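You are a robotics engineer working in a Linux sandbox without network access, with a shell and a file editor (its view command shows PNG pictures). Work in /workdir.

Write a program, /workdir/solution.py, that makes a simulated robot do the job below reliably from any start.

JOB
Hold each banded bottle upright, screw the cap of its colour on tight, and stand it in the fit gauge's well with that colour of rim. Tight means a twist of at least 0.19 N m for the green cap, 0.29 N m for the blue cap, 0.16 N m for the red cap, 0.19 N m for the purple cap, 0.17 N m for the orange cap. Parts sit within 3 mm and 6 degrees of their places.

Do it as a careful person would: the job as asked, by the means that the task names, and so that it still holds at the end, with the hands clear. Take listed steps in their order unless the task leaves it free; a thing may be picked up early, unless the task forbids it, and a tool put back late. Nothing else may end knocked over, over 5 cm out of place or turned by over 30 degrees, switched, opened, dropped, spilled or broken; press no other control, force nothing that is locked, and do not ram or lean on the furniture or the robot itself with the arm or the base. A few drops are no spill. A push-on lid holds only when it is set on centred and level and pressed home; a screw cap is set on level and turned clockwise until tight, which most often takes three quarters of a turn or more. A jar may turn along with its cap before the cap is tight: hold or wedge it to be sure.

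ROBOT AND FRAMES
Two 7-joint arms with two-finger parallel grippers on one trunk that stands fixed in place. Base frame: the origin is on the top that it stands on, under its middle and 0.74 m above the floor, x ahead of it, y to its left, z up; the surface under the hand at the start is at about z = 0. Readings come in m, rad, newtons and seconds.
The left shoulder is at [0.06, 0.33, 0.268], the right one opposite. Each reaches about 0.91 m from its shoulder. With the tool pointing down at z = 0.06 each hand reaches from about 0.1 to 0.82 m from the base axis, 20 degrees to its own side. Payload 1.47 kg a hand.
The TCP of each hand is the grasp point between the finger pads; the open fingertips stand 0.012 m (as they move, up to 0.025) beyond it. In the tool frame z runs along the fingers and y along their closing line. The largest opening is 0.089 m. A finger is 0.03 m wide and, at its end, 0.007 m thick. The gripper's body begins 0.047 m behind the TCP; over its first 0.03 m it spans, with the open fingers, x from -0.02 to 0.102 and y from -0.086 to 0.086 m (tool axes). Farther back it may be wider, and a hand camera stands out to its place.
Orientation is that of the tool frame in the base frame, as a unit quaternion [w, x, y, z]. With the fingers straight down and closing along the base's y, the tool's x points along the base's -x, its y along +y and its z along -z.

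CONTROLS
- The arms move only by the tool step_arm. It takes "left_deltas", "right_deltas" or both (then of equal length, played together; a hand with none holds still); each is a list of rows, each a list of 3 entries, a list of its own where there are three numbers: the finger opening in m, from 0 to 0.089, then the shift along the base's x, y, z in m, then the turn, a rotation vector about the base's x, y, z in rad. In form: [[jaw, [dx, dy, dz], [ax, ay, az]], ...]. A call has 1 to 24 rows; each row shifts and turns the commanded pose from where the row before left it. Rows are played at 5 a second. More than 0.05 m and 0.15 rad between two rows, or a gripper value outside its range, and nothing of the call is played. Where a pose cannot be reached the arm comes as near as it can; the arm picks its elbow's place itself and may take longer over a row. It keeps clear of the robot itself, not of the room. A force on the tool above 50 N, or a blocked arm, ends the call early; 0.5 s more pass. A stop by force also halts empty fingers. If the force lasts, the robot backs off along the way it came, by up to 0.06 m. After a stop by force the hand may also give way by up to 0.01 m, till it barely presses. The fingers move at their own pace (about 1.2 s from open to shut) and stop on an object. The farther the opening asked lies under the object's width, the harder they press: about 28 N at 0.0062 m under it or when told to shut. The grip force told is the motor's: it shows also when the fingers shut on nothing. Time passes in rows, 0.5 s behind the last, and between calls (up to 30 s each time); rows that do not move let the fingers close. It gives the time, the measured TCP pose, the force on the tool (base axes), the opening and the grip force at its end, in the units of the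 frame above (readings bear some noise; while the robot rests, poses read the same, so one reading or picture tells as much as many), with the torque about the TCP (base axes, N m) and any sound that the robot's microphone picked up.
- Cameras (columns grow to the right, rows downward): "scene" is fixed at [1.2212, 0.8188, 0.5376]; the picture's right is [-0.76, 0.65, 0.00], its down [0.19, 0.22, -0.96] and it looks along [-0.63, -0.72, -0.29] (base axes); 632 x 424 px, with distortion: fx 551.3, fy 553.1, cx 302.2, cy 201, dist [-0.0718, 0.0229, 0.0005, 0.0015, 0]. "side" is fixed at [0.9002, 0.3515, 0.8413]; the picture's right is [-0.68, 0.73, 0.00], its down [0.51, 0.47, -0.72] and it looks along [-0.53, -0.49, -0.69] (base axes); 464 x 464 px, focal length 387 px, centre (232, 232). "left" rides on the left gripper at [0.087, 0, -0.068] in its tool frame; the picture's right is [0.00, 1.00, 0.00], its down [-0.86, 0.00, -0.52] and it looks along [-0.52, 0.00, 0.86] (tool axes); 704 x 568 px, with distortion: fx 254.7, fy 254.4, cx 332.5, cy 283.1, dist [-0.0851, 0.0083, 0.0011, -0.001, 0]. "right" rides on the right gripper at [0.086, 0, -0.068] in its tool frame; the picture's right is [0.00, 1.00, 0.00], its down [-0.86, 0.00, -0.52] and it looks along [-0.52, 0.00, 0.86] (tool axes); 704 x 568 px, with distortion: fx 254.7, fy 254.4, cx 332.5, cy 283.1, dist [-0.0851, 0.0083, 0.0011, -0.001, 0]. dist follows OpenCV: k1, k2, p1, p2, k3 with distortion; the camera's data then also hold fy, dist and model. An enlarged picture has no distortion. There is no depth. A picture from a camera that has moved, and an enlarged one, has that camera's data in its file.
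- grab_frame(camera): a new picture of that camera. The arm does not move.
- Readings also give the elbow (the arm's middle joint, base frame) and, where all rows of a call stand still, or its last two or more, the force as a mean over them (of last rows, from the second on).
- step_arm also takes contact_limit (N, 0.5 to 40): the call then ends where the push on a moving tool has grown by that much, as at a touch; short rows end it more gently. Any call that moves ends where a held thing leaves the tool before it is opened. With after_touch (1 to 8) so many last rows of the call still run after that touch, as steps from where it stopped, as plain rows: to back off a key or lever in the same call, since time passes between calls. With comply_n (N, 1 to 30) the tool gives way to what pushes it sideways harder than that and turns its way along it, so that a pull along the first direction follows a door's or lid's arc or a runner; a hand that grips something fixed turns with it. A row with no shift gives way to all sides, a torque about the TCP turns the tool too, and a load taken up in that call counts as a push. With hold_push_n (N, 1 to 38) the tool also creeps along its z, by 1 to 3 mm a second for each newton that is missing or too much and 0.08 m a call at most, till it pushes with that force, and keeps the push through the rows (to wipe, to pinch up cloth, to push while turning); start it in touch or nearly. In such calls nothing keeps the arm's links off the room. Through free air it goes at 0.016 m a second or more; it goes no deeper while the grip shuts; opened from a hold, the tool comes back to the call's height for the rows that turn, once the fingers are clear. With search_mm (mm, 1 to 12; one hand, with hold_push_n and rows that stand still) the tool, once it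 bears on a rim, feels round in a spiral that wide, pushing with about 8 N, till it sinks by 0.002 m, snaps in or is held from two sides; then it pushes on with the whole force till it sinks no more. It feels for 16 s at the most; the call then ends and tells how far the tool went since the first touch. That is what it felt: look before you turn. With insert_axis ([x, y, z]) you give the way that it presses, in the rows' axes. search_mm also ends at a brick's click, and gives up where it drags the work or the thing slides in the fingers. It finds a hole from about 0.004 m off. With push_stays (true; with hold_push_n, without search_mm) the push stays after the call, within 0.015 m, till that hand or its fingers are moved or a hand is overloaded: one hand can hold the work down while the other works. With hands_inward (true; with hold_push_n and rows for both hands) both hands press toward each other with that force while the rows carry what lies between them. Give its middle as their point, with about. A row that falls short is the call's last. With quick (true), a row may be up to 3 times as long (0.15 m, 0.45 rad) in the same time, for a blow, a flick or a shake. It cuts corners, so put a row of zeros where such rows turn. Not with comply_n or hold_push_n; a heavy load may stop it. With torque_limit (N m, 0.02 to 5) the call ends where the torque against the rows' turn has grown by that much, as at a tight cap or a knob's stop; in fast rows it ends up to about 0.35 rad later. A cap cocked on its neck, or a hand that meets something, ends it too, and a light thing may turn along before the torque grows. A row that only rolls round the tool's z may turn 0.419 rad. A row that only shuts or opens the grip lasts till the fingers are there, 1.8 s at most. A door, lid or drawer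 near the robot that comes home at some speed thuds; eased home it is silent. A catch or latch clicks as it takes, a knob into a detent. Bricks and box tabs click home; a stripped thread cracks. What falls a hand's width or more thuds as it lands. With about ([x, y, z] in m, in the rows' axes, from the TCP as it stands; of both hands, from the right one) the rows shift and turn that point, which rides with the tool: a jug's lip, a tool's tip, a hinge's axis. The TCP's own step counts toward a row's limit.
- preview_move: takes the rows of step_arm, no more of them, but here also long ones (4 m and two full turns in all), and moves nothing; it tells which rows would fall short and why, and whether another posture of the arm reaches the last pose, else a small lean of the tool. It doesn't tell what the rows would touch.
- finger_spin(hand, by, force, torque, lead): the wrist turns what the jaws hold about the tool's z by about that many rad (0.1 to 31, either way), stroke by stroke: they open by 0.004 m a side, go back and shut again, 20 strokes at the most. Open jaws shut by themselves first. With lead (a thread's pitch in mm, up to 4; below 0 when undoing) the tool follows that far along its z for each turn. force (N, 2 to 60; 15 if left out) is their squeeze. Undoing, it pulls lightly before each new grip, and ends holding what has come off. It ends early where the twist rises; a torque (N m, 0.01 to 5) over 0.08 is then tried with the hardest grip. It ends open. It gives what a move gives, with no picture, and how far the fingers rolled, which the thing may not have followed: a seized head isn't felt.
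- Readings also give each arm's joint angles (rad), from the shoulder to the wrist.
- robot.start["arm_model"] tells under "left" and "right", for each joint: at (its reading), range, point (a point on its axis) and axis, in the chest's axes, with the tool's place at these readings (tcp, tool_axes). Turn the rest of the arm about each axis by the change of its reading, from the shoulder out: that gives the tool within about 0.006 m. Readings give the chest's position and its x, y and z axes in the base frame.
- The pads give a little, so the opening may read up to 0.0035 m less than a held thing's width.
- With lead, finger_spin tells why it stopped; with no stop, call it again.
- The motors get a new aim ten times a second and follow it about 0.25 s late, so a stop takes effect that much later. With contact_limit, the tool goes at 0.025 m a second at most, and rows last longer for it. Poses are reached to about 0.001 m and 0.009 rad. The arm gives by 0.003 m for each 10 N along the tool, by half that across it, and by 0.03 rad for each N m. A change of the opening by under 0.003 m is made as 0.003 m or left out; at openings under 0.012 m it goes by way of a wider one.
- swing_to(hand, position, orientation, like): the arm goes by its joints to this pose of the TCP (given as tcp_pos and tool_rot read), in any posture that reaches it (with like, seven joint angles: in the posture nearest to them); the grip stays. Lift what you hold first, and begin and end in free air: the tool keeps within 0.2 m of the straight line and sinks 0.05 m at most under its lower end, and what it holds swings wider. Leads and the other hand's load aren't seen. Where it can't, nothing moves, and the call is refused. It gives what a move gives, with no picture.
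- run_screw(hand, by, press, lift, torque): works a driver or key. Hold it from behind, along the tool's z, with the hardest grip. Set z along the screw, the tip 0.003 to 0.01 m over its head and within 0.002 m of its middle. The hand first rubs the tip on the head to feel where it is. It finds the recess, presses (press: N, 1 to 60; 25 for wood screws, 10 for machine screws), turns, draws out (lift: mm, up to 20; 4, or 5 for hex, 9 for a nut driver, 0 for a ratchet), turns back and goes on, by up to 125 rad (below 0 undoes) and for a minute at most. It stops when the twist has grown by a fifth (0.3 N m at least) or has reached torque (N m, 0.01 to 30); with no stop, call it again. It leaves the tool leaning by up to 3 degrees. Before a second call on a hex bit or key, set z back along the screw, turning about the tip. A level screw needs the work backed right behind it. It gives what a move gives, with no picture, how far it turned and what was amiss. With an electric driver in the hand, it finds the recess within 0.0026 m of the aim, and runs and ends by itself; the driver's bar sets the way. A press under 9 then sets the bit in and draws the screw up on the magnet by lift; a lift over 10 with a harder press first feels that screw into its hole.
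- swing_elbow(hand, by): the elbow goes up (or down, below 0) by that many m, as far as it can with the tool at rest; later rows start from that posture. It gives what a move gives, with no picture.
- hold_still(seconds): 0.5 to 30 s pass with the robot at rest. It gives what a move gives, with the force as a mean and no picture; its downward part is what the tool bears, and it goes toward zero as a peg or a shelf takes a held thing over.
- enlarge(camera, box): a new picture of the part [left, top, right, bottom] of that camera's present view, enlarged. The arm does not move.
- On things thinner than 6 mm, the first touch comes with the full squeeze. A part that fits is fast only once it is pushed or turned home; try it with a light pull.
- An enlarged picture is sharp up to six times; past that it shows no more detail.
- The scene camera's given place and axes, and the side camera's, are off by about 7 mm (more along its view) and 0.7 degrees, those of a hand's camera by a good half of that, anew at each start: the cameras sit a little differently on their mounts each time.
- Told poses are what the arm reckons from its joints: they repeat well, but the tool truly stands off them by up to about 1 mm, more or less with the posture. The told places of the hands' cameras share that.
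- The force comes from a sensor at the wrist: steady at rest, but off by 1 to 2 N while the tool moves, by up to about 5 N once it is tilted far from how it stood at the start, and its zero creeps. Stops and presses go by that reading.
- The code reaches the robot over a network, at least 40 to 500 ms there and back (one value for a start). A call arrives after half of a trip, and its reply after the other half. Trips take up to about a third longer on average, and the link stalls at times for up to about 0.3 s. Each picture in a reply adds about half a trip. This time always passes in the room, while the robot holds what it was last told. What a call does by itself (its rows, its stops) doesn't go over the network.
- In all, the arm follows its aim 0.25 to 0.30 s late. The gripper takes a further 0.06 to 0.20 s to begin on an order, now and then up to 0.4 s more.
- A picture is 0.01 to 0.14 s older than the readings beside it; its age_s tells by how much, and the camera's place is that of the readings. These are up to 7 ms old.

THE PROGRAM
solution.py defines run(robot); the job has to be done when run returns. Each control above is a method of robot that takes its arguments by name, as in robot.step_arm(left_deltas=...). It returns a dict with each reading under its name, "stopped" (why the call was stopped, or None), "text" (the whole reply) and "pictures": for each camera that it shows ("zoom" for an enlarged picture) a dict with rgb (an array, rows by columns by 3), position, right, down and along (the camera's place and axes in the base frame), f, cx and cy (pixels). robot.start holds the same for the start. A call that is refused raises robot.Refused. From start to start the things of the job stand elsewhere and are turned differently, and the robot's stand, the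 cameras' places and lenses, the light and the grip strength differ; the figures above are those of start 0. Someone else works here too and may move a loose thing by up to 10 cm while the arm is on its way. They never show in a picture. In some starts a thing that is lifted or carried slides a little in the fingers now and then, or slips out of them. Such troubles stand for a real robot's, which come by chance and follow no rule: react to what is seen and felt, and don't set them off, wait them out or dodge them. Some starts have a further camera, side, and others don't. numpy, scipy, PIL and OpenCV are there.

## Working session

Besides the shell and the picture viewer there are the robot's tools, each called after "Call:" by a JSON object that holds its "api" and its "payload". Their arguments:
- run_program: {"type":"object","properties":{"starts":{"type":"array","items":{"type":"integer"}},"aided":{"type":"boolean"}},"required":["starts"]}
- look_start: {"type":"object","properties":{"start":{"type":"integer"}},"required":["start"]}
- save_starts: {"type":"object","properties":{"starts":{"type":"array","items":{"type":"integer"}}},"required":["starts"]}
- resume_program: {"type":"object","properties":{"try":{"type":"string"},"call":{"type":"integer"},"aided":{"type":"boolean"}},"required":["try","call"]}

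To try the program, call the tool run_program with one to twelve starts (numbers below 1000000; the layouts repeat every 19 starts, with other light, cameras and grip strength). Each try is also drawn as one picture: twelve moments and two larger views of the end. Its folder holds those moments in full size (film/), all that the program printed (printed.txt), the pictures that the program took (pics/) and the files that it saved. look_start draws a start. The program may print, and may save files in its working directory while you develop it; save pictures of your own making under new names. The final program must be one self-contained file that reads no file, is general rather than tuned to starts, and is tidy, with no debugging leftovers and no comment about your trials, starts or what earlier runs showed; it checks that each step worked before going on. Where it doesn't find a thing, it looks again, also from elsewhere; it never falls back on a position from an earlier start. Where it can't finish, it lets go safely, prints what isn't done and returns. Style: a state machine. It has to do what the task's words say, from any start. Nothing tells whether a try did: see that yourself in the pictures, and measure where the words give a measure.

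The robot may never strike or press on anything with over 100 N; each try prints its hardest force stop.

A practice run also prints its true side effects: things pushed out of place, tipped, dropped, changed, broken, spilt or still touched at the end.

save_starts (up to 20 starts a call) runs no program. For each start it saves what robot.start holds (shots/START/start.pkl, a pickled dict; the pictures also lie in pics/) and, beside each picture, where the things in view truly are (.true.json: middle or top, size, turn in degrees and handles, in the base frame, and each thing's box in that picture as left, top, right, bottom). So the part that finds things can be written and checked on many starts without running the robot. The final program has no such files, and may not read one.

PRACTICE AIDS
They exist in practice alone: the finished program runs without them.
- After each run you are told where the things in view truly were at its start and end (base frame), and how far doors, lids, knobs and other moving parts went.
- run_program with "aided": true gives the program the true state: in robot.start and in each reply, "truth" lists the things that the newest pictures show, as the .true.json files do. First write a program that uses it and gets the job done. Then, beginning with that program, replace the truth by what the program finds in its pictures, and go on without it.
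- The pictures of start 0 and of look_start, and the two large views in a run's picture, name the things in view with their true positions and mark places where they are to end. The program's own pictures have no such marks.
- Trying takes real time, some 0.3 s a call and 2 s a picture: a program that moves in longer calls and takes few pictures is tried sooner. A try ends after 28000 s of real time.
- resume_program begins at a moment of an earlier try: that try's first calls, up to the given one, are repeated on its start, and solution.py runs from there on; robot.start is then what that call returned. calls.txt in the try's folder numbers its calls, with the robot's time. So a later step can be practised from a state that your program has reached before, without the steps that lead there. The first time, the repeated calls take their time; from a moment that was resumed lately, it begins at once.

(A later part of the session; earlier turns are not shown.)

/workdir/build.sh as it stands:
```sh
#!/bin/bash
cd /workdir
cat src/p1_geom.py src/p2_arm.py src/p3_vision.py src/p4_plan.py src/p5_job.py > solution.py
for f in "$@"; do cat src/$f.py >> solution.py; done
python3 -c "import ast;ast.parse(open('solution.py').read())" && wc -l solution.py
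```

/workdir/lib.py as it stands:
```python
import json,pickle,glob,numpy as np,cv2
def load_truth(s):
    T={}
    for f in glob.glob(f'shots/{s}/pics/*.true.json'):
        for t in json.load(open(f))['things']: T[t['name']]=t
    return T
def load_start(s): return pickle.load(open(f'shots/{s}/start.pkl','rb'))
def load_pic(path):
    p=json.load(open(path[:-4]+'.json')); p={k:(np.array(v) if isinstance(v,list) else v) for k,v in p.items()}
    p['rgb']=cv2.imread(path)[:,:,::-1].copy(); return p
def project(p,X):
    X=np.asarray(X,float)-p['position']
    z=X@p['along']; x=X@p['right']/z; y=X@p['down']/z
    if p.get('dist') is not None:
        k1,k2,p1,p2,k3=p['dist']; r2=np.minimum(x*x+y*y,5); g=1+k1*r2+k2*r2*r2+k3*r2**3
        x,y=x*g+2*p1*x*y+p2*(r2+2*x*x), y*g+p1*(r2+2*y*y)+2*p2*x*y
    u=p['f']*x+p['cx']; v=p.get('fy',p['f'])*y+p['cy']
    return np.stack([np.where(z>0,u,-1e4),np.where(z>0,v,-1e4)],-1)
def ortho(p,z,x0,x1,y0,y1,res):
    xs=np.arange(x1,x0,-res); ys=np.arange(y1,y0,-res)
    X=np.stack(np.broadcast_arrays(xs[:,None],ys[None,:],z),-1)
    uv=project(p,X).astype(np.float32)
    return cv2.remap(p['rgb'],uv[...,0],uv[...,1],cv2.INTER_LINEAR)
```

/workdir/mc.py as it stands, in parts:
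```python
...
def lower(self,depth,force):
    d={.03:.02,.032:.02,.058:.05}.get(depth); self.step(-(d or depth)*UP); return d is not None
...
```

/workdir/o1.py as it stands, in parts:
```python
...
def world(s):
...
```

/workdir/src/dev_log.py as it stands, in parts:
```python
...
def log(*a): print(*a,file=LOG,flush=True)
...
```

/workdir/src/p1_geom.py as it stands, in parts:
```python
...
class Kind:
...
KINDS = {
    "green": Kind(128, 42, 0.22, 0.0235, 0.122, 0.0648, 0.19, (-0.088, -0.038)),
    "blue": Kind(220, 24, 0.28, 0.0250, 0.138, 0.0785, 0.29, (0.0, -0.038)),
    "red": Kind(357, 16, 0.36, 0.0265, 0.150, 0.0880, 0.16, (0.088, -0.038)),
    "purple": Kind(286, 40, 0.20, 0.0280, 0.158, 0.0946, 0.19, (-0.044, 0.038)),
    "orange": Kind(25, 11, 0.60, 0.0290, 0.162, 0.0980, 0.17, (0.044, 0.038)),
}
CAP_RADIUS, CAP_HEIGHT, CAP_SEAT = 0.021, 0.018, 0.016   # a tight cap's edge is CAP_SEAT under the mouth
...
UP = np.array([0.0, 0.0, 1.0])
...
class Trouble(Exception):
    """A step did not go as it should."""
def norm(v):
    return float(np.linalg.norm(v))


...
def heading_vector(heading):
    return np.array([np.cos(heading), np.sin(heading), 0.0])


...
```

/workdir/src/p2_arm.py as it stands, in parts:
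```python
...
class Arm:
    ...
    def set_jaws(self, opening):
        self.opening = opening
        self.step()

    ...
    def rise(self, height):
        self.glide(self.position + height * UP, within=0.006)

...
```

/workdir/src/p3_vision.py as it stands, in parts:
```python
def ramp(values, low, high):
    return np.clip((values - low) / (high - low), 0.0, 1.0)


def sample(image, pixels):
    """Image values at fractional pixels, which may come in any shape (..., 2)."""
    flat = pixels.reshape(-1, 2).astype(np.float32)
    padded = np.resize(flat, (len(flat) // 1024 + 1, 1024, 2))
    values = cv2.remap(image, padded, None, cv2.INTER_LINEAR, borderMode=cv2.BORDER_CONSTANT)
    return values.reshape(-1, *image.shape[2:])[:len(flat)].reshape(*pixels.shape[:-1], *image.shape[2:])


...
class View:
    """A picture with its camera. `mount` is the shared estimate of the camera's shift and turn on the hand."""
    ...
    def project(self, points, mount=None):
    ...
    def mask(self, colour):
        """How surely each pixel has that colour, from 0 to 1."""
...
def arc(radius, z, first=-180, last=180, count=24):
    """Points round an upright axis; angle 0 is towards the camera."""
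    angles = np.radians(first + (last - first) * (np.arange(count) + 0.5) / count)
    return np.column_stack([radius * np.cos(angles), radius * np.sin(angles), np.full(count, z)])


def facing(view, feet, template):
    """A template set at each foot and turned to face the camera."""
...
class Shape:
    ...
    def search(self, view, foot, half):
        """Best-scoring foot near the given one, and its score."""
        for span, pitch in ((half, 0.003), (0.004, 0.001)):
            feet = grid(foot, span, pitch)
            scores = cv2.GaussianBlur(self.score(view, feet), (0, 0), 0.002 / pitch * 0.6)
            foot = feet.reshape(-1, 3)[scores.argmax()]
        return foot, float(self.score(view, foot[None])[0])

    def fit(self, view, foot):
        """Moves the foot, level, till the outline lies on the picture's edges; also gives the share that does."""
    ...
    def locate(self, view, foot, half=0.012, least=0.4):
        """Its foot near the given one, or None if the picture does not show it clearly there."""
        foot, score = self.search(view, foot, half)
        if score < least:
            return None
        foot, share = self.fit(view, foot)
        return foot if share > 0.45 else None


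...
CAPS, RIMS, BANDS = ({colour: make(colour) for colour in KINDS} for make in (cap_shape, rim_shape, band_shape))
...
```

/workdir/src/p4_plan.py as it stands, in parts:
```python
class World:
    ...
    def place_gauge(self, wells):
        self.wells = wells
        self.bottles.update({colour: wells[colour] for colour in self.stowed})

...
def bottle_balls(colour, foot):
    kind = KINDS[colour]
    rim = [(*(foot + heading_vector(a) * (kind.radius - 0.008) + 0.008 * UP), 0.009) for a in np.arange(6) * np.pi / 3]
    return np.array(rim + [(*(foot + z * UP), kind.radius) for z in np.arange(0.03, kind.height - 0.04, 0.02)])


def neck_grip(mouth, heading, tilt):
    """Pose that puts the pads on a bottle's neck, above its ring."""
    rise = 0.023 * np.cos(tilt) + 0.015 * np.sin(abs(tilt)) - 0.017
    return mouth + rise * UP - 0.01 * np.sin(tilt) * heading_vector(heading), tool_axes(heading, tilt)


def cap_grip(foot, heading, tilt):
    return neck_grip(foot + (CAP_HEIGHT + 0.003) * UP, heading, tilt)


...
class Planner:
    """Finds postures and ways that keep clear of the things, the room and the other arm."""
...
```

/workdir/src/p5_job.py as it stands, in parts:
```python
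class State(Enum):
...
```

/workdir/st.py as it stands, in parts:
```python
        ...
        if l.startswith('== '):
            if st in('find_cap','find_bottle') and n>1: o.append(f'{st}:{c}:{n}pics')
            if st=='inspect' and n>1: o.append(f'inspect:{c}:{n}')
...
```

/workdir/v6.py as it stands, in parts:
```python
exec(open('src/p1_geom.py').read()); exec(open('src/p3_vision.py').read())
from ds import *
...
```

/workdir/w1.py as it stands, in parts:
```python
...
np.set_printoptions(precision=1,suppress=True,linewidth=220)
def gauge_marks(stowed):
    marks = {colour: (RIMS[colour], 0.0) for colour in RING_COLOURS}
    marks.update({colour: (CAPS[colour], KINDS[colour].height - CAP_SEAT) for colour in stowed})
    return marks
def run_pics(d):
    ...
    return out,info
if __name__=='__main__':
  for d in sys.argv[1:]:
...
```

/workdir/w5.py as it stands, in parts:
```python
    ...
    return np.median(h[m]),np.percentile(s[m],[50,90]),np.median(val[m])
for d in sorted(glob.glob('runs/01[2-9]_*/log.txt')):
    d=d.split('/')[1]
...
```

```bash
cd /workdir && cp src/p3_vision.py old/p3_before_orange.py && python3 - <<'EOF'
def sub(path, old, new, count=1):
    s=open(path).read(); assert old in s,(path,old); open(path,'w').write(s.replace(old,new,count))
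sub('src/p3_vision.py','''            kind = KINDS[colour]
            off = np.abs((hue - kind.hue + 180) % 360 - 180)
            self.masks[colour] = (ramp(off, kind.spread + 3, kind.spread - 3) * ramp(value, 0.05, 0.11)
                                  * ramp(saturation, kind.pale - 0.06, kind.pale + 0.06)).astype(np.float32)
''','''            kind, pale = KINDS[colour], KINDS[colour].pale
            if colour == "orange":      # it has the wood's hue, so it must be well deeper than the wood
                wood = saturation[(np.abs(hue - 33) < 13) & (np.abs(saturation - 0.35) < 0.2) & (value > 0.25)]
                pale = np.clip(np.percentile(np.append(wood, pale), 90) + 0.1, pale, 0.6)
            off = np.abs((hue - kind.hue + 180) % 360 - 180)
            self.masks[colour] = (ramp(off, kind.spread + 3, kind.spread - 3) * ramp(value, 0.05, 0.11)
                                  * ramp(saturation, pale - 0.06, pale + 0.06)).astype(np.float32)
''')
sub('src/p1_geom.py','Kind(25, 11, 0.60,','Kind(25, 11, 0.48,')
sub('src/p4_plan.py','np.sin(abs(tilt)) - 0.017','np.sin(abs(tilt)) - 0.015')
sub('src/p4_plan.py','(CAP_HEIGHT + 0.003) * UP','(CAP_HEIGHT + 0.001) * UP')
EOF
cat > w6.py <<'EOF'
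exec(open('w1.py').read().split("if __name__")[0].replace('def gauge_marks','def _gm'))
import dataclasses,collections
new=KINDS['orange']; old=dataclasses.replace(new,pale=.6)
S=collections.defaultdict(list); H=collections.defaultdict(list)
for d in sorted(glob.glob('runs/01[2-9]_*/log.txt')):
    d=d.split('/')[1]
    try: pics,(mount,bottles,caps,wells)=run_pics(d)
    except Exception as e: continue
    for f,state,col,n,stowed in pics:
        jobs=[]
        if state=='survey': jobs=[('rim',RIMS,wells['orange']),('cap',CAPS,caps['orange']),('band',BANDS,bottles['orange'])]
        elif state=='inspect' and 'orange' in stowed+[col]: jobs=[('top',CAPS,wells['orange']+.146*UP)]
        elif col=='orange' and n==0 and state=='find_bottle': jobs=[('bandclose',BANDS,bottles['orange'])]
        elif col=='orange' and n==0 and state=='find_cap': jobs=[('capclose',CAPS,caps['orange'])]
        if not jobs: continue
        pic=load_pic(f); vs=[View(pic,mount),View(pic,mount)]
        for name,sh,P in jobs:
            r=[]
            for v,k in zip(vs,(old,new)):
                KINDS['orange']=k; p,sc=sh['orange'].search(v,P,.012); q,share=sh['orange'].fit(v,p) if sc>.3 else (p,0); r+=[sc,share,1000*norm((q-P)[:2])]
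            if max(r[0],r[3])>.4: S[name].append(r)
        if state=='survey':
            for c in KINDS:
                for name,P in(('cap',caps[c]+arc(.012,.018,count=12)),('band',facing(vs[0],bottles[c],arc(KINDS[c].radius,KINDS[c].band,-40,40,12)))):
                    px=vs[0].project(P)
                    if (px>5).all() and (px<[700,330]).all() and norm(P[0]-vs[0].position)<.45 and (CAPS if name=='cap' else BANDS)[c].search(vs[0],(caps if name=='cap' else bottles)[c],.006)[1]>.3:
                        h=np.median(sample(vs[0].hsv,px),axis=0); h[0]=np.median((sample(vs[0].hsv[...,0].copy(),px)-KINDS[c].hue+180)%360-180); H[name,c].append(h)
np.set_printoptions(precision=2)
for k,r in S.items():
    r=np.array(r); ok=[(r[:,i]>.4)&(r[:,i+1]>.45) for i in(0,3)]
    print(k,len(r),'found old/new',ok[0].sum(),ok[1].sum(),'score p5',np.percentile(r[:,[0,3]],5,axis=0),'share p5',np.percentile(r[:,[1,4]],5,axis=0),'err p95',np.percentile(r[ok[0]&ok[1]][:,[2,5]],95,axis=0))
for k,h in H.items(): h=np.array(h); print(k,len(h),'hue off',np.percentile(h[:,0],[1,99]),'±',KINDS[k[1]].spread,'sat p1 %.2f'%np.percentile(h[:,1],1),KINDS[k[1]].pale,'val p1 %.2f'%np.percentile(h[:,2],1))
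EOF
python3 w6.py
```

```text
rim 152 found old/new 148 149 score p5 [0.53 0.56] share p5 [0.52 0.55] err p95 [1.52 1.51]
cap 131 found old/new 118 121 score p5 [0.71 0.79] share p5 [0.   0.05] err p95 [3.46 3.39]
band 113 found old/new 99 104 score p5 [0.4  0.46] share p5 [0.07 0.34] err p95 [5.32 5.45]
bandclose 19 found old/new 19 19 score p5 [0.7  0.82] share p5 [0.81 0.85] err p95 [6.08 6.07]
capclose 19 found old/new 19 19 score p5 [1. 1.] share p5 [0.52 0.62] err p95 [2.8  2.86]
top 40 found old/new 37 40 score p5 [0.55 0.81] share p5 [0.4  0.71] err p95 [2.02 1.98]
('cap', 'red') 113 hue off [1.44 8.28] ± 16 sat p1 0.47 0.36 val p1 0.66
('cap', 'purple') 71 hue off [-25.38   0.55] ± 40 sat p1 0.39 0.2 val p1 0.41
('band', 'orange') 46 hue off [-2.86  2.42] ± 11 sat p1 0.51 0.48 val p1 0.42
('band', 'red') 35 hue off [ 5.79 13.19] ± 16 sat p1 0.35 0.36 val p1 0.26
('cap', 'green') 85 hue off [-9.6  13.99] ± 42 sat p1 0.40 0.22 val p1 0.38
('band', 'green') 66 hue off [-33.21   7.4 ] ± 42 sat p1 0.24 0.22 val p1 0.25
('band', 'blue') 24 hue off [-2.22 11.69] ± 24 sat p1 0.09 0.28 val p1 0.31
('cap', 'blue') 54 hue off [-2.82  5.85] ± 24 sat p1 0.35 0.28 val p1 0.58
('cap', 'orange') 51 hue off [-1.98  4.86] ± 11 sat p1 0.77 0.48 val p1 0.72
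('band', 'purple') 47 hue off [-19.99  44.5 ] ± 40 sat p1 0.24 0.2 val p1 0.23
```

```bash
cd /workdir && cat > w7.py <<'EOF'
exec(open('w1.py').read().split("if __name__")[0].replace('def gauge_marks','def _gm'))
import collections
S=collections.defaultdict(list)
for d in sorted(glob.glob(f'runs/{sys.argv[1]}_*/log.txt')):
    d=d.split('/')[1]
    try: pics,(mount,bottles,caps,wells)=run_pics(d)
    except Exception as e: continue
    for f,state,col,n,stowed in pics:
        if n==0 and state in('find_bottle','find_cap'):
            sh,P=(BANDS[col],bottles[col]) if state=='find_bottle' else (CAPS[col],caps[col])
            v=View(load_pic(f),mount); p,sc=sh.search(v,P,.02); q,share=sh.fit(v,p) if sc>.3 else (p,0); S[state].append((sc,share))
            if sc<.6 or share<.55: print(d,f[-13:-10],state,col,'%.2f %.2f'%(sc,share))
np.set_printoptions(precision=2)
for k,r in S.items(): print(k,len(r),np.percentile(r,[5,25,50],axis=0).T)
EOF
python3 w7.py '01[2-9]'; grep -A16 "== find_cap purple" runs/015_start41/log.txt | sed "s/  */ /g" | cut -c1-120
```

```text
012_start0 496 find_bottle orange 0.00 0.00
013_start42 436 find_cap orange 0.00 0.00
013_start42 543 find_cap blue 1.00 0.54
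013_start44 456 find_cap blue 0.00 0.00
013_start46 131 find_cap red 0.00 0.00
013_start47 130 find_cap blue 1.00 0.52
013_start50 310 find_cap green 0.00 0.00
013_start51 416 find_cap blue 1.00 0.54
015_start41 217 find_cap purple 0.00 0.00
015_start47 103 find_cap blue 1.00 0.52
015_start56 052 find_bottle blue 0.53 0.73
find_bottle 100 [[0.66 0.75 0.82]
 [0.79 0.85 0.87]]
find_cap 110 [[1.   1.   1.  ]
 [0.52 0.76 0.94]]
== find_cap purple
 182 [344] step_ r [0.3374 0.0834 0.2237] [0.3 0.2 0.6] Tz 0.0 gap 0.054 j7 1.76 
 183 [347] swing r [0.1842 0.1141 0.2236] [0.7 0.1 0.6] Tz 0.0 gap 0.054 j7 -0.27 
 184 [353] step_ r [0.1838 0.1163 0.0914] [0.4 0.1 0.4] Tz 0.0 gap 0.054 j7 -0.21 {'contact_limit': 8} 
 185 pic right
 186 [355] step_ r [0.1843 0.1155 0.226 ] [0.1 0.1 0.1] Tz 0.0 gap 0.054 j7 -0.27 
 187 [357] swing r [0.2041 0.0645 0.331 ] [-0.1 0.5 0.8] Tz -0.04 gap 0.054 j7 -0.02 
 188 [357] step_ r [0.2034 0.0644 0.3296] [-0.1 0.3 0.8] Tz -0.03 gap 0.054 j7 -0.02 {'contact_limit': 8} 
 189 pic right
 190 [360] swing r [0.1379 0.1604 0.2263] [0.4 0. 0.6] Tz -0.01 gap 0.054 j7 0.53 
 191 [366] step_ r [0.1382 0.16 0.0906] [0.3 0.2 0.6] Tz 0.0 gap 0.054 j7 0.54 {'contact_limit': 8} 
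 192 pic right
 belief [0.1375 0.1616 0.004 ] truth [0.138, 0.161, 0.013]
== take_cap purple
 193 [367] step_ r [0.1379 0.1614 0.0558] [0.5 0.3 0.7] Tz 0.0 gap 0.054 j7 0.55 
 194 [369] step_ r [0.1374 0.1612 0.0308] [0.3 0.1 0.8] Tz -0.01 gap 0.054 j7 0.55 {'contact_limit': 4} 
 195 [371] step_ r [0.1375 0.1612 0.0309] [0.3 0.1 0.7] Tz -0.01 gap 0.0417 j7 0.55 
```

```bash
cd /workdir && cat > w8.py <<'EOF'
exec(open('w1.py').read().split("if __name__")[0].replace('def gauge_marks','def _gm'))
ims=[]
for d,n in(('015_start47','103'),('013_start42','543'),('013_start51','416')):
    pics,(mount,bottles,caps,wells)=run_pics(d); v=View(load_pic(f'runs/{d}/pics/{n}_right.png'),mount); sh=CAPS['blue']
    p,sc=sh.search(v,caps['blue'],.02); q,share=sh.fit(v,p); c=v.project(q+.009*UP).astype(int)
    a=(v.rgb[c[1]-55:c[1]+55,c[0]-55:c[0]+55,::-1]*255).astype(np.uint8); m=cv2.cvtColor((v.mask('blue')[c[1]-55:c[1]+55,c[0]-55:c[0]+55]*255).astype(np.uint8),cv2.COLOR_GRAY2BGR)
    a,m=(cv2.resize(x,None,fx=3,fy=3,interpolation=cv2.INTER_CUBIC) for x in(a,m))
    for u in v.project(facing(v,q,sh.edge)): cv2.circle(a,tuple(((u-c+55.5)*3).astype(int)),1,(0,0,255),-1)
    ims.append(np.vstack([a,m])); print(d,1000*(q-caps['blue']))
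cv2.imwrite('v/m.png',np.hstack(ims))
EOF
python3 w8.py
```

```text
015_start47 [-0.5  1.7  0. ]
013_start42 [-0.   0.1  0. ]
013_start51 [-0.1  0.4  0. ]
```

View /workdir/v/m.png

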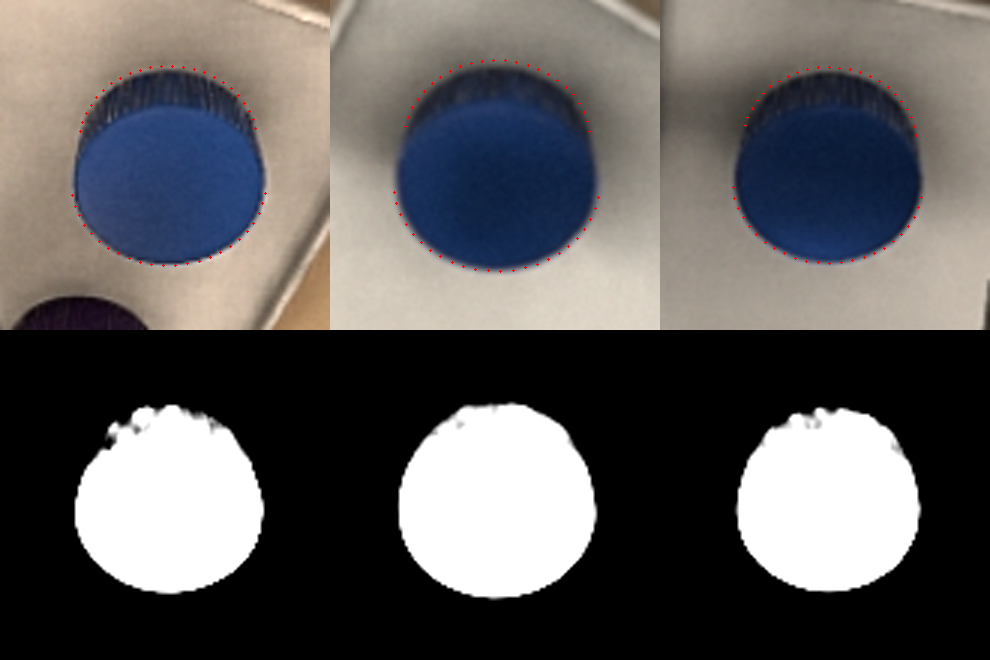

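```bash
cd /workdir && python3 - <<'EOF'
def sub(path, old, new, count=1):
    s=open(path).read(); assert old in s,(path,old); open(path,'w').write(s.replace(old,new,count))
sub('src/p3_vision.py','return foot if share > 0.45 else None','return foot if share > (0.3 if score > 0.85 else 0.45) else None')
EOF
cat > sl.py <<'EOF'
import re,sys,glob,numpy as np
H=dict(green=.122,blue=.138,red=.15,purple=.158,orange=.162)
for d in sorted(glob.glob(f'runs/{sys.argv[1]}_*/log.txt')):
    st=None; o={'stand_bottle':[],'set_cap':[],'stow':[]}; zg=None; pend=None
    for l in open(d):
        if l.startswith('== '): _,st,c=l.split(); continue
        m=re.match(r'\s+\d+ \[\d+\] \w+ r \[(.*?)\] \[(.*?)\] Tz \S+ gap (\S+)',l)
        if not m: continue
        z=float(m[1].split()[2]); gap=float(m[3])
        if st in('take_bottle','take_cap','tighten','take_back') and gap<.045: zg=z
        if st in o and gap<.045: pend=z
        if st in o and gap>.05 and pend is not None:
            o[st].append(round(1000*(pend-zg-{'stand_bottle':0,'set_cap':H[c]-.012,'stow':.014}[st]))); pend=None
    print(d[5:-8],*o.values())
EOF
python3 sl.py '01[2-9]'
```

```text
012_start0 [0, -4, -4, 0, -4, 0] [-3, -3, -3, -3, -2] [0, 0, 0, 0, 0]
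012_start10 [0, -4, -4, -4, 0] [-2, -2, -3, -2, -7] [0, 0, 0, 0, 0]
013_start39 [-4, -4, -4, 0, -4] [-7, -2, -2, -2, -3] [0, 0, -1, 0, 0]
013_start40 [0, -4, -4, -4, -4] [-2, -2, -3, 1, -3] [0, 0, 0, 0, 1]
013_start41 [0] [-3] []
013_start42 [0, -4, -4, -4, -4] [-2, -3, -3, -3, -2] [0, 0, 0, 0, 0]
013_start43 [0] [-2] []
013_start44 [0, -4, -4, -4, 0] [-3, -3, -2, -6, -2] [0, 0, 0, 0, 0]
013_start45 [0, -4, 0, -4, -4] [-3, -3, -3, -2, -3] [0, 0, 0, 0, 0]
013_start46 [0, -4, -4, 0, -4] [-2, -2, -2, -2, -3] [0, 0, 0, 0, 0]
013_start47 [0] [] []
013_start49 [-4, -4, 0, -4, -3] [-3, -3, -3, -3, -3] [0, 0, 0, 0]
013_start50 [0, -4, -4, -4, -4] [-3, -3, -3, -3, -2] [0, 0, 0, 0, 0]
013_start51 [0, -4, -4, 0, -4] [-2, -3, -2, -3, -2] [0, 0, 0, 0, 0]
015_start41 [0, -4, -4, 0, -4] [-2, -3, -3, -2, -2] [0, 0, 0, 0, 0]
015_start43 [0, -4, -4, -4, -4] [-3, -2, -3, -2, -3] [0, 0, 0, 0, 0]
015_start47 [0, -4, -4, -4, 0] [-2, -2, -3, -2, -3] [0, 0, 1, 0, 0]
015_start49 [-4, -4, 0, -4, -4] [-2, -3, -2, -3, -3] [0, 0, 0, 0, 0]
015_start52 [0, -4, -4, -5, 0] [-3, -5, -3, -3, -3] [0, 0, 0, 0, 0]
015_start53 [-4, 0, -4, -4, -4] [-2, -2, -2, -5, -8] [0, 0, 0, 0, 0]
015_start55 [-4, 0, -4, -4, 0] [-8, -3, -3, -3, -3] [0, 0, 0, 0, 0]
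015_start56 [0, -4, -4, -4, -4] [-5, -4, -3, -3, -6] [0, 0, 0, 0, 0]
```

```bash
cd /workdir && cat > src/dev_fault.py <<'EOF'


# ---- development fault injection (not part of the final program)
import os,json
def _layout(job):
    p=np.array(job.link.robot.start['right_tcp_pos'])
    return min(LAYOUTS,key=lambda k:norm(p-LAYOUTS[k]))
COUNT=Counter()
def _inject(name):
    f=getattr(Job,name)
    def g(self):
        fault=FAULTS.get(_layout(self),''); COUNT[name]+=1; n=COUNT[name]; k=len(self.world.stowed); w=self.world
        def once(tag):
            COUNT[tag]+=1; return COUNT[tag]==1
        if fault=='gauge' and (name,k) in(('stand_bottle',1),('stow',2),('stow',4),('inspect',4),('stow',0)) and once((name,k)):
            d=heading_vector(n*2.0+k)*.08; w.place_gauge({c:p+d for c,p in w.wells.items()}); print('inject gauge',name,k,d)
        if fault=='setcap' and name=='set_cap' and k==2 and COUNT['x']<3: COUNT['x']+=1; raise Trouble('injected')
        if fault=='stow' and name=='stow' and k==1 and COUNT['x']<3: COUNT['x']+=1; raise Trouble('injected')
        if fault=='stow' and name=='stand_bottle' and k==3 and COUNT['y']<3: COUNT['y']+=1; raise Trouble('injected')
        if fault=='stow' and name=='tighten': self.LEAST_TURN=20 if k==4 and once('c') else 3.5
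        if fault=='tilt' and name=='find_cap':
            t=[.35,-.35,.6,-.6,.35][k]; cp=Planner.cap_poses
            self.plan.cap_poses=lambda foot,tilts=None: cp(self.plan,foot,[t])
        if fault=='tilt' and name=='take_back':
            t=[.6,-.6,.35,-.35,.6][k]; cp=Planner.cap_poses
            self.plan.cap_poses=lambda foot,tilts=None: cp(self.plan,foot,tilts or [t])
        if fault=='dropcap' and name=='set_cap' and k in(0,1,2) and once((name,k)):
            self.right.rise([.01,.04,.12][k]); self.right.set_jaws(.05); self.right.set_jaws(0); print('inject drop',k)
        if fault=='dropbottle' and name=='stand_bottle' and k in(1,2,3) and once((name,k)):
            self.right.rise([0,.01,.03,.08][k]); self.right.set_jaws(.05); self.right.rise(.04); self.right.set_jaws(0); print('inject drop',k)
        return f(self)
    setattr(Job,name,g)
for _s in State:
    if _s is not State.END: _inject(_s.name.lower())
EOF
python3 - <<'EOF'
from lib import *
L={k:np.round(load_start(k)['right_tcp_pos'],3).tolist() for k in range(19)}
print([np.abs(np.array(load_start(k)['right_tcp_pos'])-L[k%19]).max().round(3) for k in(19,20,21,22,100,101)])
open('src/dev_fault.py','a').write(f"LAYOUTS={L}\nFAULTS={{0:'gauge',1:'setcap',2:'stow',3:'tilt',4:'dropcap',6:'dropbottle',12:'gauge',13:'setcap'}}\n")
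EOF
./build.sh dev_log dev_fault
```

```text
[np.float64(0.114), np.float64(0.117), np.float64(0.057), np.float64(0.044), np.float64(0.054), np.float64(0.263)]
1455 solution.py
```

Call:
{"api": "run_program", "payload": {"starts": [0,1,2,3,4,6,12,13], "aided": true}}

```text
start 0: the program ran to its end; ended at 1081 s after 563 calls; force stops 0; side effects: none; picture: runs/016_start0/film.png
truly, at the start (base frame, m): fit gauge middle [0.416, -0.116, 0.027], turned -41.0 degrees; green banded bottle middle [0.585, -0.278, 0.065], turned 135.0 degrees; blue banded bottle middle [0.654, -0.235, 0.069], turned -125.0 degrees; red banded bottle middle [0.559, -0.357, 0.079], turned -41.0 degrees; purple banded bottle middle [0.517, -0.477, 0.079], turned 174.0 degrees; orange banded bottle middle [0.698, -0.432, 0.085], turned -32.0 degrees; green cap middle [0.174, 0.062, 0.013], turned 35.0 degrees; blue cap middle [0.193, 0.161, 0.013], turned 35.0 degrees; red cap middle [0.273, 0.046, 0.013], turned 35.0 degrees; purple cap middle [0.233, 0.103, 0.013], turned 35.0 degrees; orange cap middle [0.134, 0.119, 0.013], turned 35.0 degrees; bottle tray middle [0.612, -0.371, 0.006], turned 135.0 degrees; cap tray middle [0.204, 0.083, 0.006], turned 125.0 degrees
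truly, at the end (base frame, m): fit gauge middle [0.416, -0.116, 0.027], turned -41.0 degrees; green banded bottle middle [0.324, -0.086, 0.075], turned 103.0 degrees; blue banded bottle middle [0.393, -0.143, 0.083], turned -56.0 degrees; red banded bottle middle [0.457, -0.202, 0.089], turned 16.0 degrees; purple banded bottle middle [0.41, -0.057, 0.093], turned 97.0 degrees; orange banded bottle middle [0.473, -0.117, 0.095], turned 147.0 degrees; green cap middle [0.324, -0.086, 0.13], turned -26.0 degrees; blue cap middle [0.393, -0.143, 0.146], turned 125.0 degrees; red cap middle [0.457, -0.202, 0.158], turned 126.0 degrees; purple cap middle [0.41, -0.057, 0.166], turned -71.0 degrees; orange cap middle [0.473, -0.117, 0.17], turned -168.0 degrees; cap tray middle [0.204, 0.083, 0.006], turned 125.0 degrees
inject gauge stow 0 [-0.0333  0.0727  0.    ]
   at call 129
STOW (purple): the gauge is not where it was
inject gauge stand_bottle 1 [0.0603 0.0526 0.    ]
   at call 156
STAND_BOTTLE (red): the gauge is not where it was
inject gauge stow 2 [-0.0671 -0.0435  0.    ]
   at call 331
STOW (green): the gauge is not where it was
inject gauge inspect 4 [ 0.0675 -0.0429  0.    ]
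   at call 446
INSPECT (blue): the gauge is not where it was
inject gauge stow 4 [ 0.0528 -0.0601  0.    ]
   at call 546
STOW (orange): the gauge is not where it was
green: tightened to 0.29 N m and standing in its well
blue: tightened to 0.40 N m and standing in its well
red: tightened to 0.27 N m and standing in its well
purple: tightened to 0.29 N m and standing in its well
orange: tightened to 0.27 N m and standing in its well

start 1: the program ran to its end; ended at 1209 s after 626 calls; force stops 0; side effects: none; picture: runs/016_start1/film.png
truly, at the start (base frame, m): fit gauge middle [0.349, -0.199, 0.027], turned 120.0 degrees; green banded bottle middle [0.585, -0.278, 0.065], turned 135.0 degrees; blue banded bottle middle [0.706, -0.381, 0.073], turned -64.0 degrees; red banded bottle middle [0.664, -0.245, 0.075], turned 49.0 degrees; purple banded bottle middle [0.538, -0.384, 0.083], turned -75.0 degrees; orange banded bottle middle [0.642, -0.474, 0.085], turned 146.0 degrees; green cap middle [0.156, 0.064, 0.013], turned 55.0 degrees; blue cap middle [0.14, 0.163, 0.013], turned 55.0 degrees; red cap middle [0.255, 0.082, 0.013], turned 55.0 degrees; purple cap middle [0.197, 0.122, 0.013], turned 55.0 degrees; orange cap middle [0.099, 0.104, 0.013], turned 55.0 degrees; bottle tray middle [0.612, -0.371, 0.006], turned 135.0 degrees; cap tray middle [0.177, 0.093, 0.006], turned 145.0 degrees
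truly, at the end (base frame, m): fit gauge middle [0.349, -0.199, 0.027], turned 120.0 degrees; green banded bottle middle [0.425, -0.256, 0.075], turned -90.0 degrees; blue banded bottle middle [0.381, -0.179, 0.083], turned 174.0 degrees; red banded bottle middle [0.337, -0.105, 0.089], turned -50.0 degrees; purple banded bottle middle [0.339, -0.256, 0.093], turned -3.0 degrees; orange banded bottle middle [0.293, -0.18, 0.095], turned 141.0 degrees; green cap middle [0.425, -0.256, 0.13], turned 142.0 degrees; blue cap middle [0.381, -0.179, 0.146], turned -89.0 degrees; red cap middle [0.337, -0.105, 0.158], turned -28.0 degrees; purple cap middle [0.339, -0.256, 0.166], turned 85.0 degrees; orange cap middle [0.293, -0.18, 0.17], turned 16.0 degrees; cap tray middle [0.177, 0.093, 0.006], turned 145.0 degrees; bottle tray middle [0.612, -0.371, 0.006], turned 135.0 degrees
SET_CAP (orange): injected
SET_CAP (orange): injected
SET_CAP (orange): injected
green: tightened to 0.30 N m and standing in its well
blue: tightened to 0.45 N m and standing in its well
red: tightened to 0.25 N m and standing in its well
purple: tightened to 0.30 N m and standing in its well
orange: tightened to 0.27 N m and standing in its well

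start 2: the program ran to its end; ended at 1478 s after 820 calls; force stops 0; side effects: none; picture: runs/016_start2/film.png
truly, at the start (base frame, m): fit gauge middle [0.38, -0.167, 0.027], turned 147.0 degrees; green banded bottle middle [0.585, -0.278, 0.065], turned 135.0 degrees; blue banded bottle middle [0.551, -0.393, 0.073], turned -59.0 degrees; red banded bottle middle [0.705, -0.41, 0.079], turned 1.0 degrees; purple banded bottle middle [0.451, -0.417, 0.079], turned -89.0 degrees; orange banded bottle middle [0.633, -0.472, 0.085], turned -3.0 degrees; green cap middle [0.171, 0.05, 0.013], turned 57.0 degrees; blue cap middle [0.151, 0.148, 0.013], turned 57.0 degrees; red cap middle [0.269, 0.072, 0.013], turned 57.0 degrees; purple cap middle [0.21, 0.11, 0.013], turned 57.0 degrees; orange cap middle [0.113, 0.087, 0.013], turned 57.0 degrees; bottle tray middle [0.612, -0.371, 0.006], turned 135.0 degrees
truly, at the end (base frame, m): fit gauge middle [0.38, -0.167, 0.027], turned 147.0 degrees; green banded bottle middle [0.475, -0.184, 0.075], turned -67.0 degrees; blue banded bottle middle [0.402, -0.135, 0.083], turned -180.0 degrees; red banded bottle middle [0.328, -0.089, 0.089], turned -65.0 degrees; purple banded bottle middle [0.396, -0.223, 0.093], turned -20.0 degrees; orange banded bottle middle [0.323, -0.176, 0.095], turned -86.0 degrees; green cap middle [0.475, -0.184, 0.13], turned 169.0 degrees; blue cap middle [0.402, -0.135, 0.146], turned -81.0 degrees; red cap middle [0.328, -0.089, 0.158], turned 2.0 degrees; purple cap middle [0.396, -0.223, 0.166], turned -147.0 degrees; orange cap middle [0.323, -0.176, 0.17], turned 33.0 degrees; cap tray middle [0.191, 0.08, 0.006], turned 147.0 degrees; bottle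 tray middle [0.612, -0.371, 0.006], turned 135.0 degrees
   at call 53
STAND_BOTTLE (purple): the right arm did not swing as planned (stopped (right hand): the held thing left the tool; the commanded pose is now the measured one)
STOW (blue): injected
STOW (blue): injected
STOW (blue): injected
STAND_BOTTLE (orange): injected
STAND_BOTTLE (orange): injected
STAND_BOTTLE (orange): injected
   at call 509
PLACE_VISE (orange): there is no bare place to cap the bottle on
   at call 512
PLACE_VISE (orange): there is no bare place to cap the bottle on
   at call 515
PLACE_VISE (orange): there is no bare place to cap the bottle on
   at call 740
TIGHTEN (red): the cap bore too early and has been turned back
   at call 745
FEEL_NECK (red): there is no clear way to [0.386 0.028 0.192]
green: tightened to 0.32 N m and standing in its well
blue: tightened to 0.43 N m and standing in its well
red: tightened to 0.25 N m and standing in its well
purple: tightened to 0.30 N m and standing in its well
orange: tightened to 0.28 N m and standing in its well

start 3: the program ran to its end; ended at 1050 s after 571 calls; force stops 0; side effects: none; picture: runs/016_start3/film.png
truly, at the start (base frame, m): fit gauge middle [0.363, -0.114, 0.027], turned 87.0 degrees; green banded bottle middle [0.545, -0.245, 0.065], turned 136.0 degrees; blue banded bottle middle [0.465, -0.433, 0.069], turned 131.0 degrees; red banded bottle middle [0.573, -0.387, 0.079], turned 167.0 degrees; purple banded bottle middle [0.494, -0.311, 0.083], turned 126.0 degrees; orange banded bottle middle [0.536, -0.479, 0.081], turned -165.0 degrees; green cap middle [0.128, 0.07, 0.013], turned 38.0 degrees; blue cap middle [0.141, 0.169, 0.013], turned 38.0 degrees; red cap middle [0.227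, 0.059, 0.013], turned 38.0 degrees; purple cap middle [0.184, 0.114, 0.013], turned 38.0 degrees; orange cap middle [0.085, 0.125, 0.013], turned 38.0 degrees; bottle tray middle [0.574, -0.338, 0.006], turned 136.0 degrees; cap tray middle [0.156, 0.092, 0.006], turned 128.0 degrees
truly, at the end (base frame, m): fit gauge middle [0.363, -0.114, 0.027], turned 87.0 degrees; green banded bottle middle [0.394, -0.203, 0.075], turned -123.0 degrees; blue banded bottle middle [0.401, -0.115, 0.083], turned -34.0 degrees; red banded bottle middle [0.406, -0.027, 0.089], turned 60.0 degrees; purple banded bottle middle [0.324, -0.155, 0.093], turned 159.0 degrees; orange banded bottle middle [0.327, -0.066, 0.095], turned 167.0 degrees; green cap middle [0.394, -0.203, 0.13], turned -28.0 degrees; blue cap middle [0.401, -0.115, 0.146], turned -149.0 degrees; red cap middle [0.406, -0.027, 0.158], turned -69.0 degrees; purple cap middle [0.324, -0.155, 0.166], turned 52.0 degrees; orange cap middle [0.327, -0.066, 0.17], turned 3.0 degrees; cap tray middle [0.156, 0.092, 0.006], turned 128.0 degrees; bottle tray middle [0.574, -0.338, 0.006], turned 136.0 degrees
green: tightened to 0.30 N m and standing in its well
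blue: tightened to 0.41 N m and standing in its well
red: tightened to 0.25 N m and standing in its well
purple: tightened to 0.29 N m and standing in its well
orange: tightened to 0.27 N m and standing in its well

start 4: the program ran to its end; ended at 1429 s after 731 calls; force stops 0; side effects: none; picture: runs/016_start4/film.png
truly, at the start (base frame, m): fit gauge middle [0.425, -0.237, 0.027], turned 15.0 degrees; green banded bottle middle [0.652, -0.334, 0.065], turned 137.0 degrees; blue banded bottle middle [0.776, -0.45, 0.073], turned 137.0 degrees; red banded bottle middle [0.72, -0.376, 0.079], turned -95.0 degrees; purple banded bottle middle [0.539, -0.507, 0.079], turned 22.0 degrees; orange banded bottle middle [0.713, -0.537, 0.085], turned -116.0 degrees; green cap middle [0.209, -0.005, 0.013], turned 38.0 degrees; blue cap middle [0.223, 0.094, 0.013], turned 38.0 degrees; red cap middle [0.309, -0.016, 0.013], turned 38.0 degrees; purple cap middle [0.266, 0.039, 0.013], turned 38.0 degrees; orange cap middle [0.166, 0.05, 0.013], turned 38.0 degrees; cap tray middle [0.238, 0.017, 0.006], turned 128.0 degrees; bottle tray middle [0.682, -0.426, 0.006], turned 137.0 degrees
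truly, at the end (base frame, m): fit gauge middle [0.425, -0.237, 0.027], turned 15.0 degrees; green banded bottle middle [0.352, -0.296, 0.075], turned 162.0 degrees; blue banded bottle middle [0.436, -0.272, 0.083], turned -144.0 degrees; red banded bottle middle [0.519, -0.249, 0.089], turned 57.0 degrees; purple banded bottle middle [0.372, -0.213, 0.093], turned 3.0 degrees; orange banded bottle middle [0.459, -0.188, 0.095], turned 124.0 degrees; green cap middle [0.352, -0.296, 0.13], turned 47.0 degrees; blue cap middle [0.436, -0.272, 0.146], turned 170.0 degrees; red cap middle [0.519, -0.249, 0.158], turned 157.0 degrees; purple cap middle [0.372, -0.213, 0.166], turned -21.0 degrees; orange cap middle [0.459, -0.188, 0.17], turned -91.0 degrees; cap tray middle [0.238, 0.017, 0.006], turned 128.0 degrees
inject drop 0
   at call 97
SET_CAP (purple): the cap does not go over the neck
   at call 108
SET_CAP (purple): the cap does not go over the neck
   at call 117
SET_CAP (purple): the cap does not go over the neck
inject drop 1
   at call 321
SET_CAP (green): what the hand carried is gone
inject drop 2
   at call 452
SET_CAP (red): what the hand carried is gone
green: tightened to 0.28 N m and standing in its well
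blue: tightened to 0.41 N m and standing in its well
red: tightened to 0.27 N m and standing in its well
purple: tightened to 0.30 N m and standing in its well
orange: tightened to 0.27 N m and standing in its well

start 6: the program ran to its end; ended at 1116 s after 606 calls; force stops 0; side effects: none; picture: runs/016_start6/film.png
truly, at the start (base frame, m): fit gauge middle [0.369, -0.105, 0.027], turned 39.0 degrees; green banded bottle middle [0.585, -0.278, 0.065], turned 135.0 degrees; blue banded bottle middle [0.687, -0.402, 0.073], turned 36.0 degrees; red banded bottle middle [0.726, -0.313, 0.075], turned 45.0 degrees; purple banded bottle middle [0.575, -0.404, 0.083], turned -149.0 degrees; orange banded bottle middle [0.478, -0.437, 0.081], turned 26.0 degrees; green cap middle [0.167, 0.064, 0.013], turned 38.0 degrees; blue cap middle [0.182, 0.163, 0.013], turned 38.0 degrees; red cap middle [0.267, 0.052, 0.013], turned 38.0 degrees; purple cap middle [0.224, 0.108, 0.013], turned 38.0 degrees; orange cap middle [0.125, 0.119, 0.013], turned 38.0 degrees; cap tray middle [0.196, 0.086, 0.006], turned 128.0 degrees
truly, at the end (base frame, m): fit gauge middle [0.369, -0.105, 0.027], turned 39.0 degrees; green banded bottle middle [0.325, -0.191, 0.075], turned -137.0 degrees; blue banded bottle middle [0.394, -0.135, 0.083], turned 94.0 degrees; red banded bottle middle [0.461, -0.078, 0.089], turned -144.0 degrees; purple banded bottle middle [0.311, -0.103, 0.093], turned 162.0 degrees; orange banded bottle middle [0.379, -0.05, 0.095], turned -65.0 degrees; green cap middle [0.325, -0.191, 0.13], turned 81.0 degrees; blue cap middle [0.394, -0.135, 0.146], turned 157.0 degrees; red cap middle [0.461, -0.078, 0.158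], turned -145.0 degrees; purple cap middle [0.311, -0.103, 0.166], turned 9.0 degrees; orange cap middle [0.379, -0.05, 0.17], turned -79.0 degrees; cap tray middle [0.196, 0.086, 0.006], turned 128.0 degrees
inject drop 1
   at call 155
STAND_BOTTLE (purple): what the hand carried is gone
inject drop 2
   at call 274
STAND_BOTTLE (green): what the hand carried is gone
inject drop 3
   at call 398
STAND_BOTTLE (blue): what the hand carried is gone
green: tightened to 0.29 N m and standing in its well
blue: tightened to 0.41 N m and standing in its well
red: tightened to 0.28 N m and standing in its well
purple: tightened to 0.30 N m and standing in its well
orange: tightened to 0.27 N m and standing in its well

start 12: the program ran to its end; ended at 1064 s after 557 calls; force stops 0; side effects: none; picture: runs/016_start12/film.png
truly, at the start (base frame, m): fit gauge middle [0.475, -0.357, 0.027], turned -23.0 degrees; green banded bottle middle [0.726, -0.419, 0.065], turned 135.0 degrees; blue banded bottle middle [0.81, -0.593, 0.073], turned -133.0 degrees; red banded bottle middle [0.803, -0.48, 0.079], turned -58.0 degrees; purple banded bottle middle [0.691, -0.511, 0.083], turned 135.0 degrees; orange banded bottle middle [0.65, -0.599, 0.081], turned -76.0 degrees; green cap middle [0.263, -0.08, 0.013], turned 21.0 degrees; blue cap middle [0.305, 0.012, 0.013], turned 21.0 degrees; red cap middle [0.355, -0.119, 0.013], turned 21.0 degrees; purple cap middle [0.33, -0.053, 0.013], turned 21.0 degrees; orange cap middle [0.237, -0.014, 0.013], turned 21.0 degrees; cap tray middle [0.296, -0.067, 0.006], turned 111.0 degrees
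truly, at the end (base frame, m): fit gauge middle [0.475, -0.357, 0.027], turned -23.0 degrees; green banded bottle middle [0.378, -0.358, 0.075], turned 127.0 degrees; blue banded bottle middle [0.461, -0.394, 0.083], turned -88.0 degrees; red banded bottle middle [0.542, -0.426, 0.089], turned 84.0 degrees; purple banded bottle middle [0.451, -0.305, 0.093], turned 29.0 degrees; orange banded bottle middle [0.529, -0.341, 0.095], turned 146.0 degrees; green cap middle [0.378, -0.358, 0.13], turned 84.0 degrees; blue cap middle [0.461, -0.394, 0.146], turned 4.0 degrees; red cap middle [0.542, -0.426, 0.158], turned 155.0 degrees; purple cap middle [0.451, -0.305, 0.166], turned -50.0 degrees; orange cap middle [0.529, -0.341, 0.17], turned -132.0 degrees; cap tray middle [0.296, -0.067, 0.006], turned 111.0 degrees; bottle tray middle [0.753, -0.513, 0.006], turned 135.0 degrees
inject gauge stow 0 [-0.0333  0.0727  0.    ]
   at call 127
STOW (orange): the gauge is not where it was
inject gauge stand_bottle 1 [0.0603 0.0526 0.    ]
   at call 157
STAND_BOTTLE (purple): the gauge is not where it was
inject gauge stow 2 [-0.0671 -0.0435  0.    ]
   at call 332
STOW (green): the gauge is not where it was
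inject gauge inspect 4 [ 0.0675 -0.0429  0.    ]
   at call 445
INSPECT (red): the gauge is not where it was
inject gauge stow 4 [ 0.0528 -0.0601  0.    ]
   at call 540
STOW (blue): the gauge is not where it was
green: tightened to 0.30 N m and standing in its well
blue: tightened to 0.42 N m and standing in its well
red: tightened to 0.27 N m and standing in its well
purple: tightened to 0.32 N m and standing in its well
orange: tightened to 0.27 N m and standing in its well

start 13: the program ran to its end; ended at 1164 s after 625 calls; force stops 0; side effects: none; picture: runs/016_start13/film.png
truly, at the start (base frame, m): fit gauge middle [0.507, -0.315, 0.027], turned -145.0 degrees; green banded bottle middle [0.729, -0.415, 0.065], turned 140.0 degrees; blue banded bottle middle [0.687, -0.645, 0.069], turned 124.0 degrees; red banded bottle middle [0.874, -0.526, 0.079], turned 22.0 degrees; purple banded bottle middle [0.702, -0.508, 0.083], turned 140.0 degrees; orange banded bottle middle [0.626, -0.585, 0.081], turned 40.0 degrees; green cap middle [0.291, -0.087, 0.013], turned 45.0 degrees; blue cap middle [0.292, 0.013, 0.013], turned 45.0 degrees; red cap middle [0.391, -0.086, 0.013], turned 45.0 degrees; purple cap middle [0.342, -0.036, 0.013], turned 45.0 degrees; orange cap middle [0.241, -0.038, 0.013], turned 45.0 degrees; cap tray middle [0.316, -0.062, 0.006], turned 135.0 degrees; bottle tray middle [0.764, -0.505, 0.006], turned 140.0 degrees
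truly, at the end (base frame, m): fit gauge middle [0.507, -0.315, 0.027], turned -145.0 degrees; green banded bottle middle [0.556, -0.234, 0.075], turned 16.0 degrees; blue banded bottle middle [0.484, -0.284, 0.083], turned 86.0 degrees; red banded bottle middle [0.414, -0.336, 0.089], turned 45.0 degrees; purple banded bottle middle [0.564, -0.321, 0.093], turned -57.0 degrees; orange banded bottle middle [0.493, -0.374, 0.095], turned 123.0 degrees; green cap middle [0.556, -0.234, 0.13], turned -124.0 degrees; blue cap middle [0.484, -0.284, 0.146], turned -50.0 degrees; red cap middle [0.414, -0.336, 0.158], turned 102.0 degrees; purple cap middle [0.564, -0.321, 0.166], turned 168.0 degrees; orange cap middle [0.493, -0.374, 0.17], turned 176.0 degrees; cap tray middle [0.316, -0.062, 0.006], turned 135.0 degrees; centring finger middle [0.341, -0.182, -0.306], turned 135.0 degrees; centring finger middle [0.302, -0.143, -0.306], turned 135.0 degrees
SET_CAP (green): injected
SET_CAP (green): injected
SET_CAP (green): injected
green: tightened to 0.30 N m and standing in its well
blue: tightened to 0.41 N m and standing in its well
red: tightened to 0.26 N m and standing in its well
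purple: tightened to 0.30 N m and standing in its well
orange: tightened to 0.26 N m and standing in its well
```

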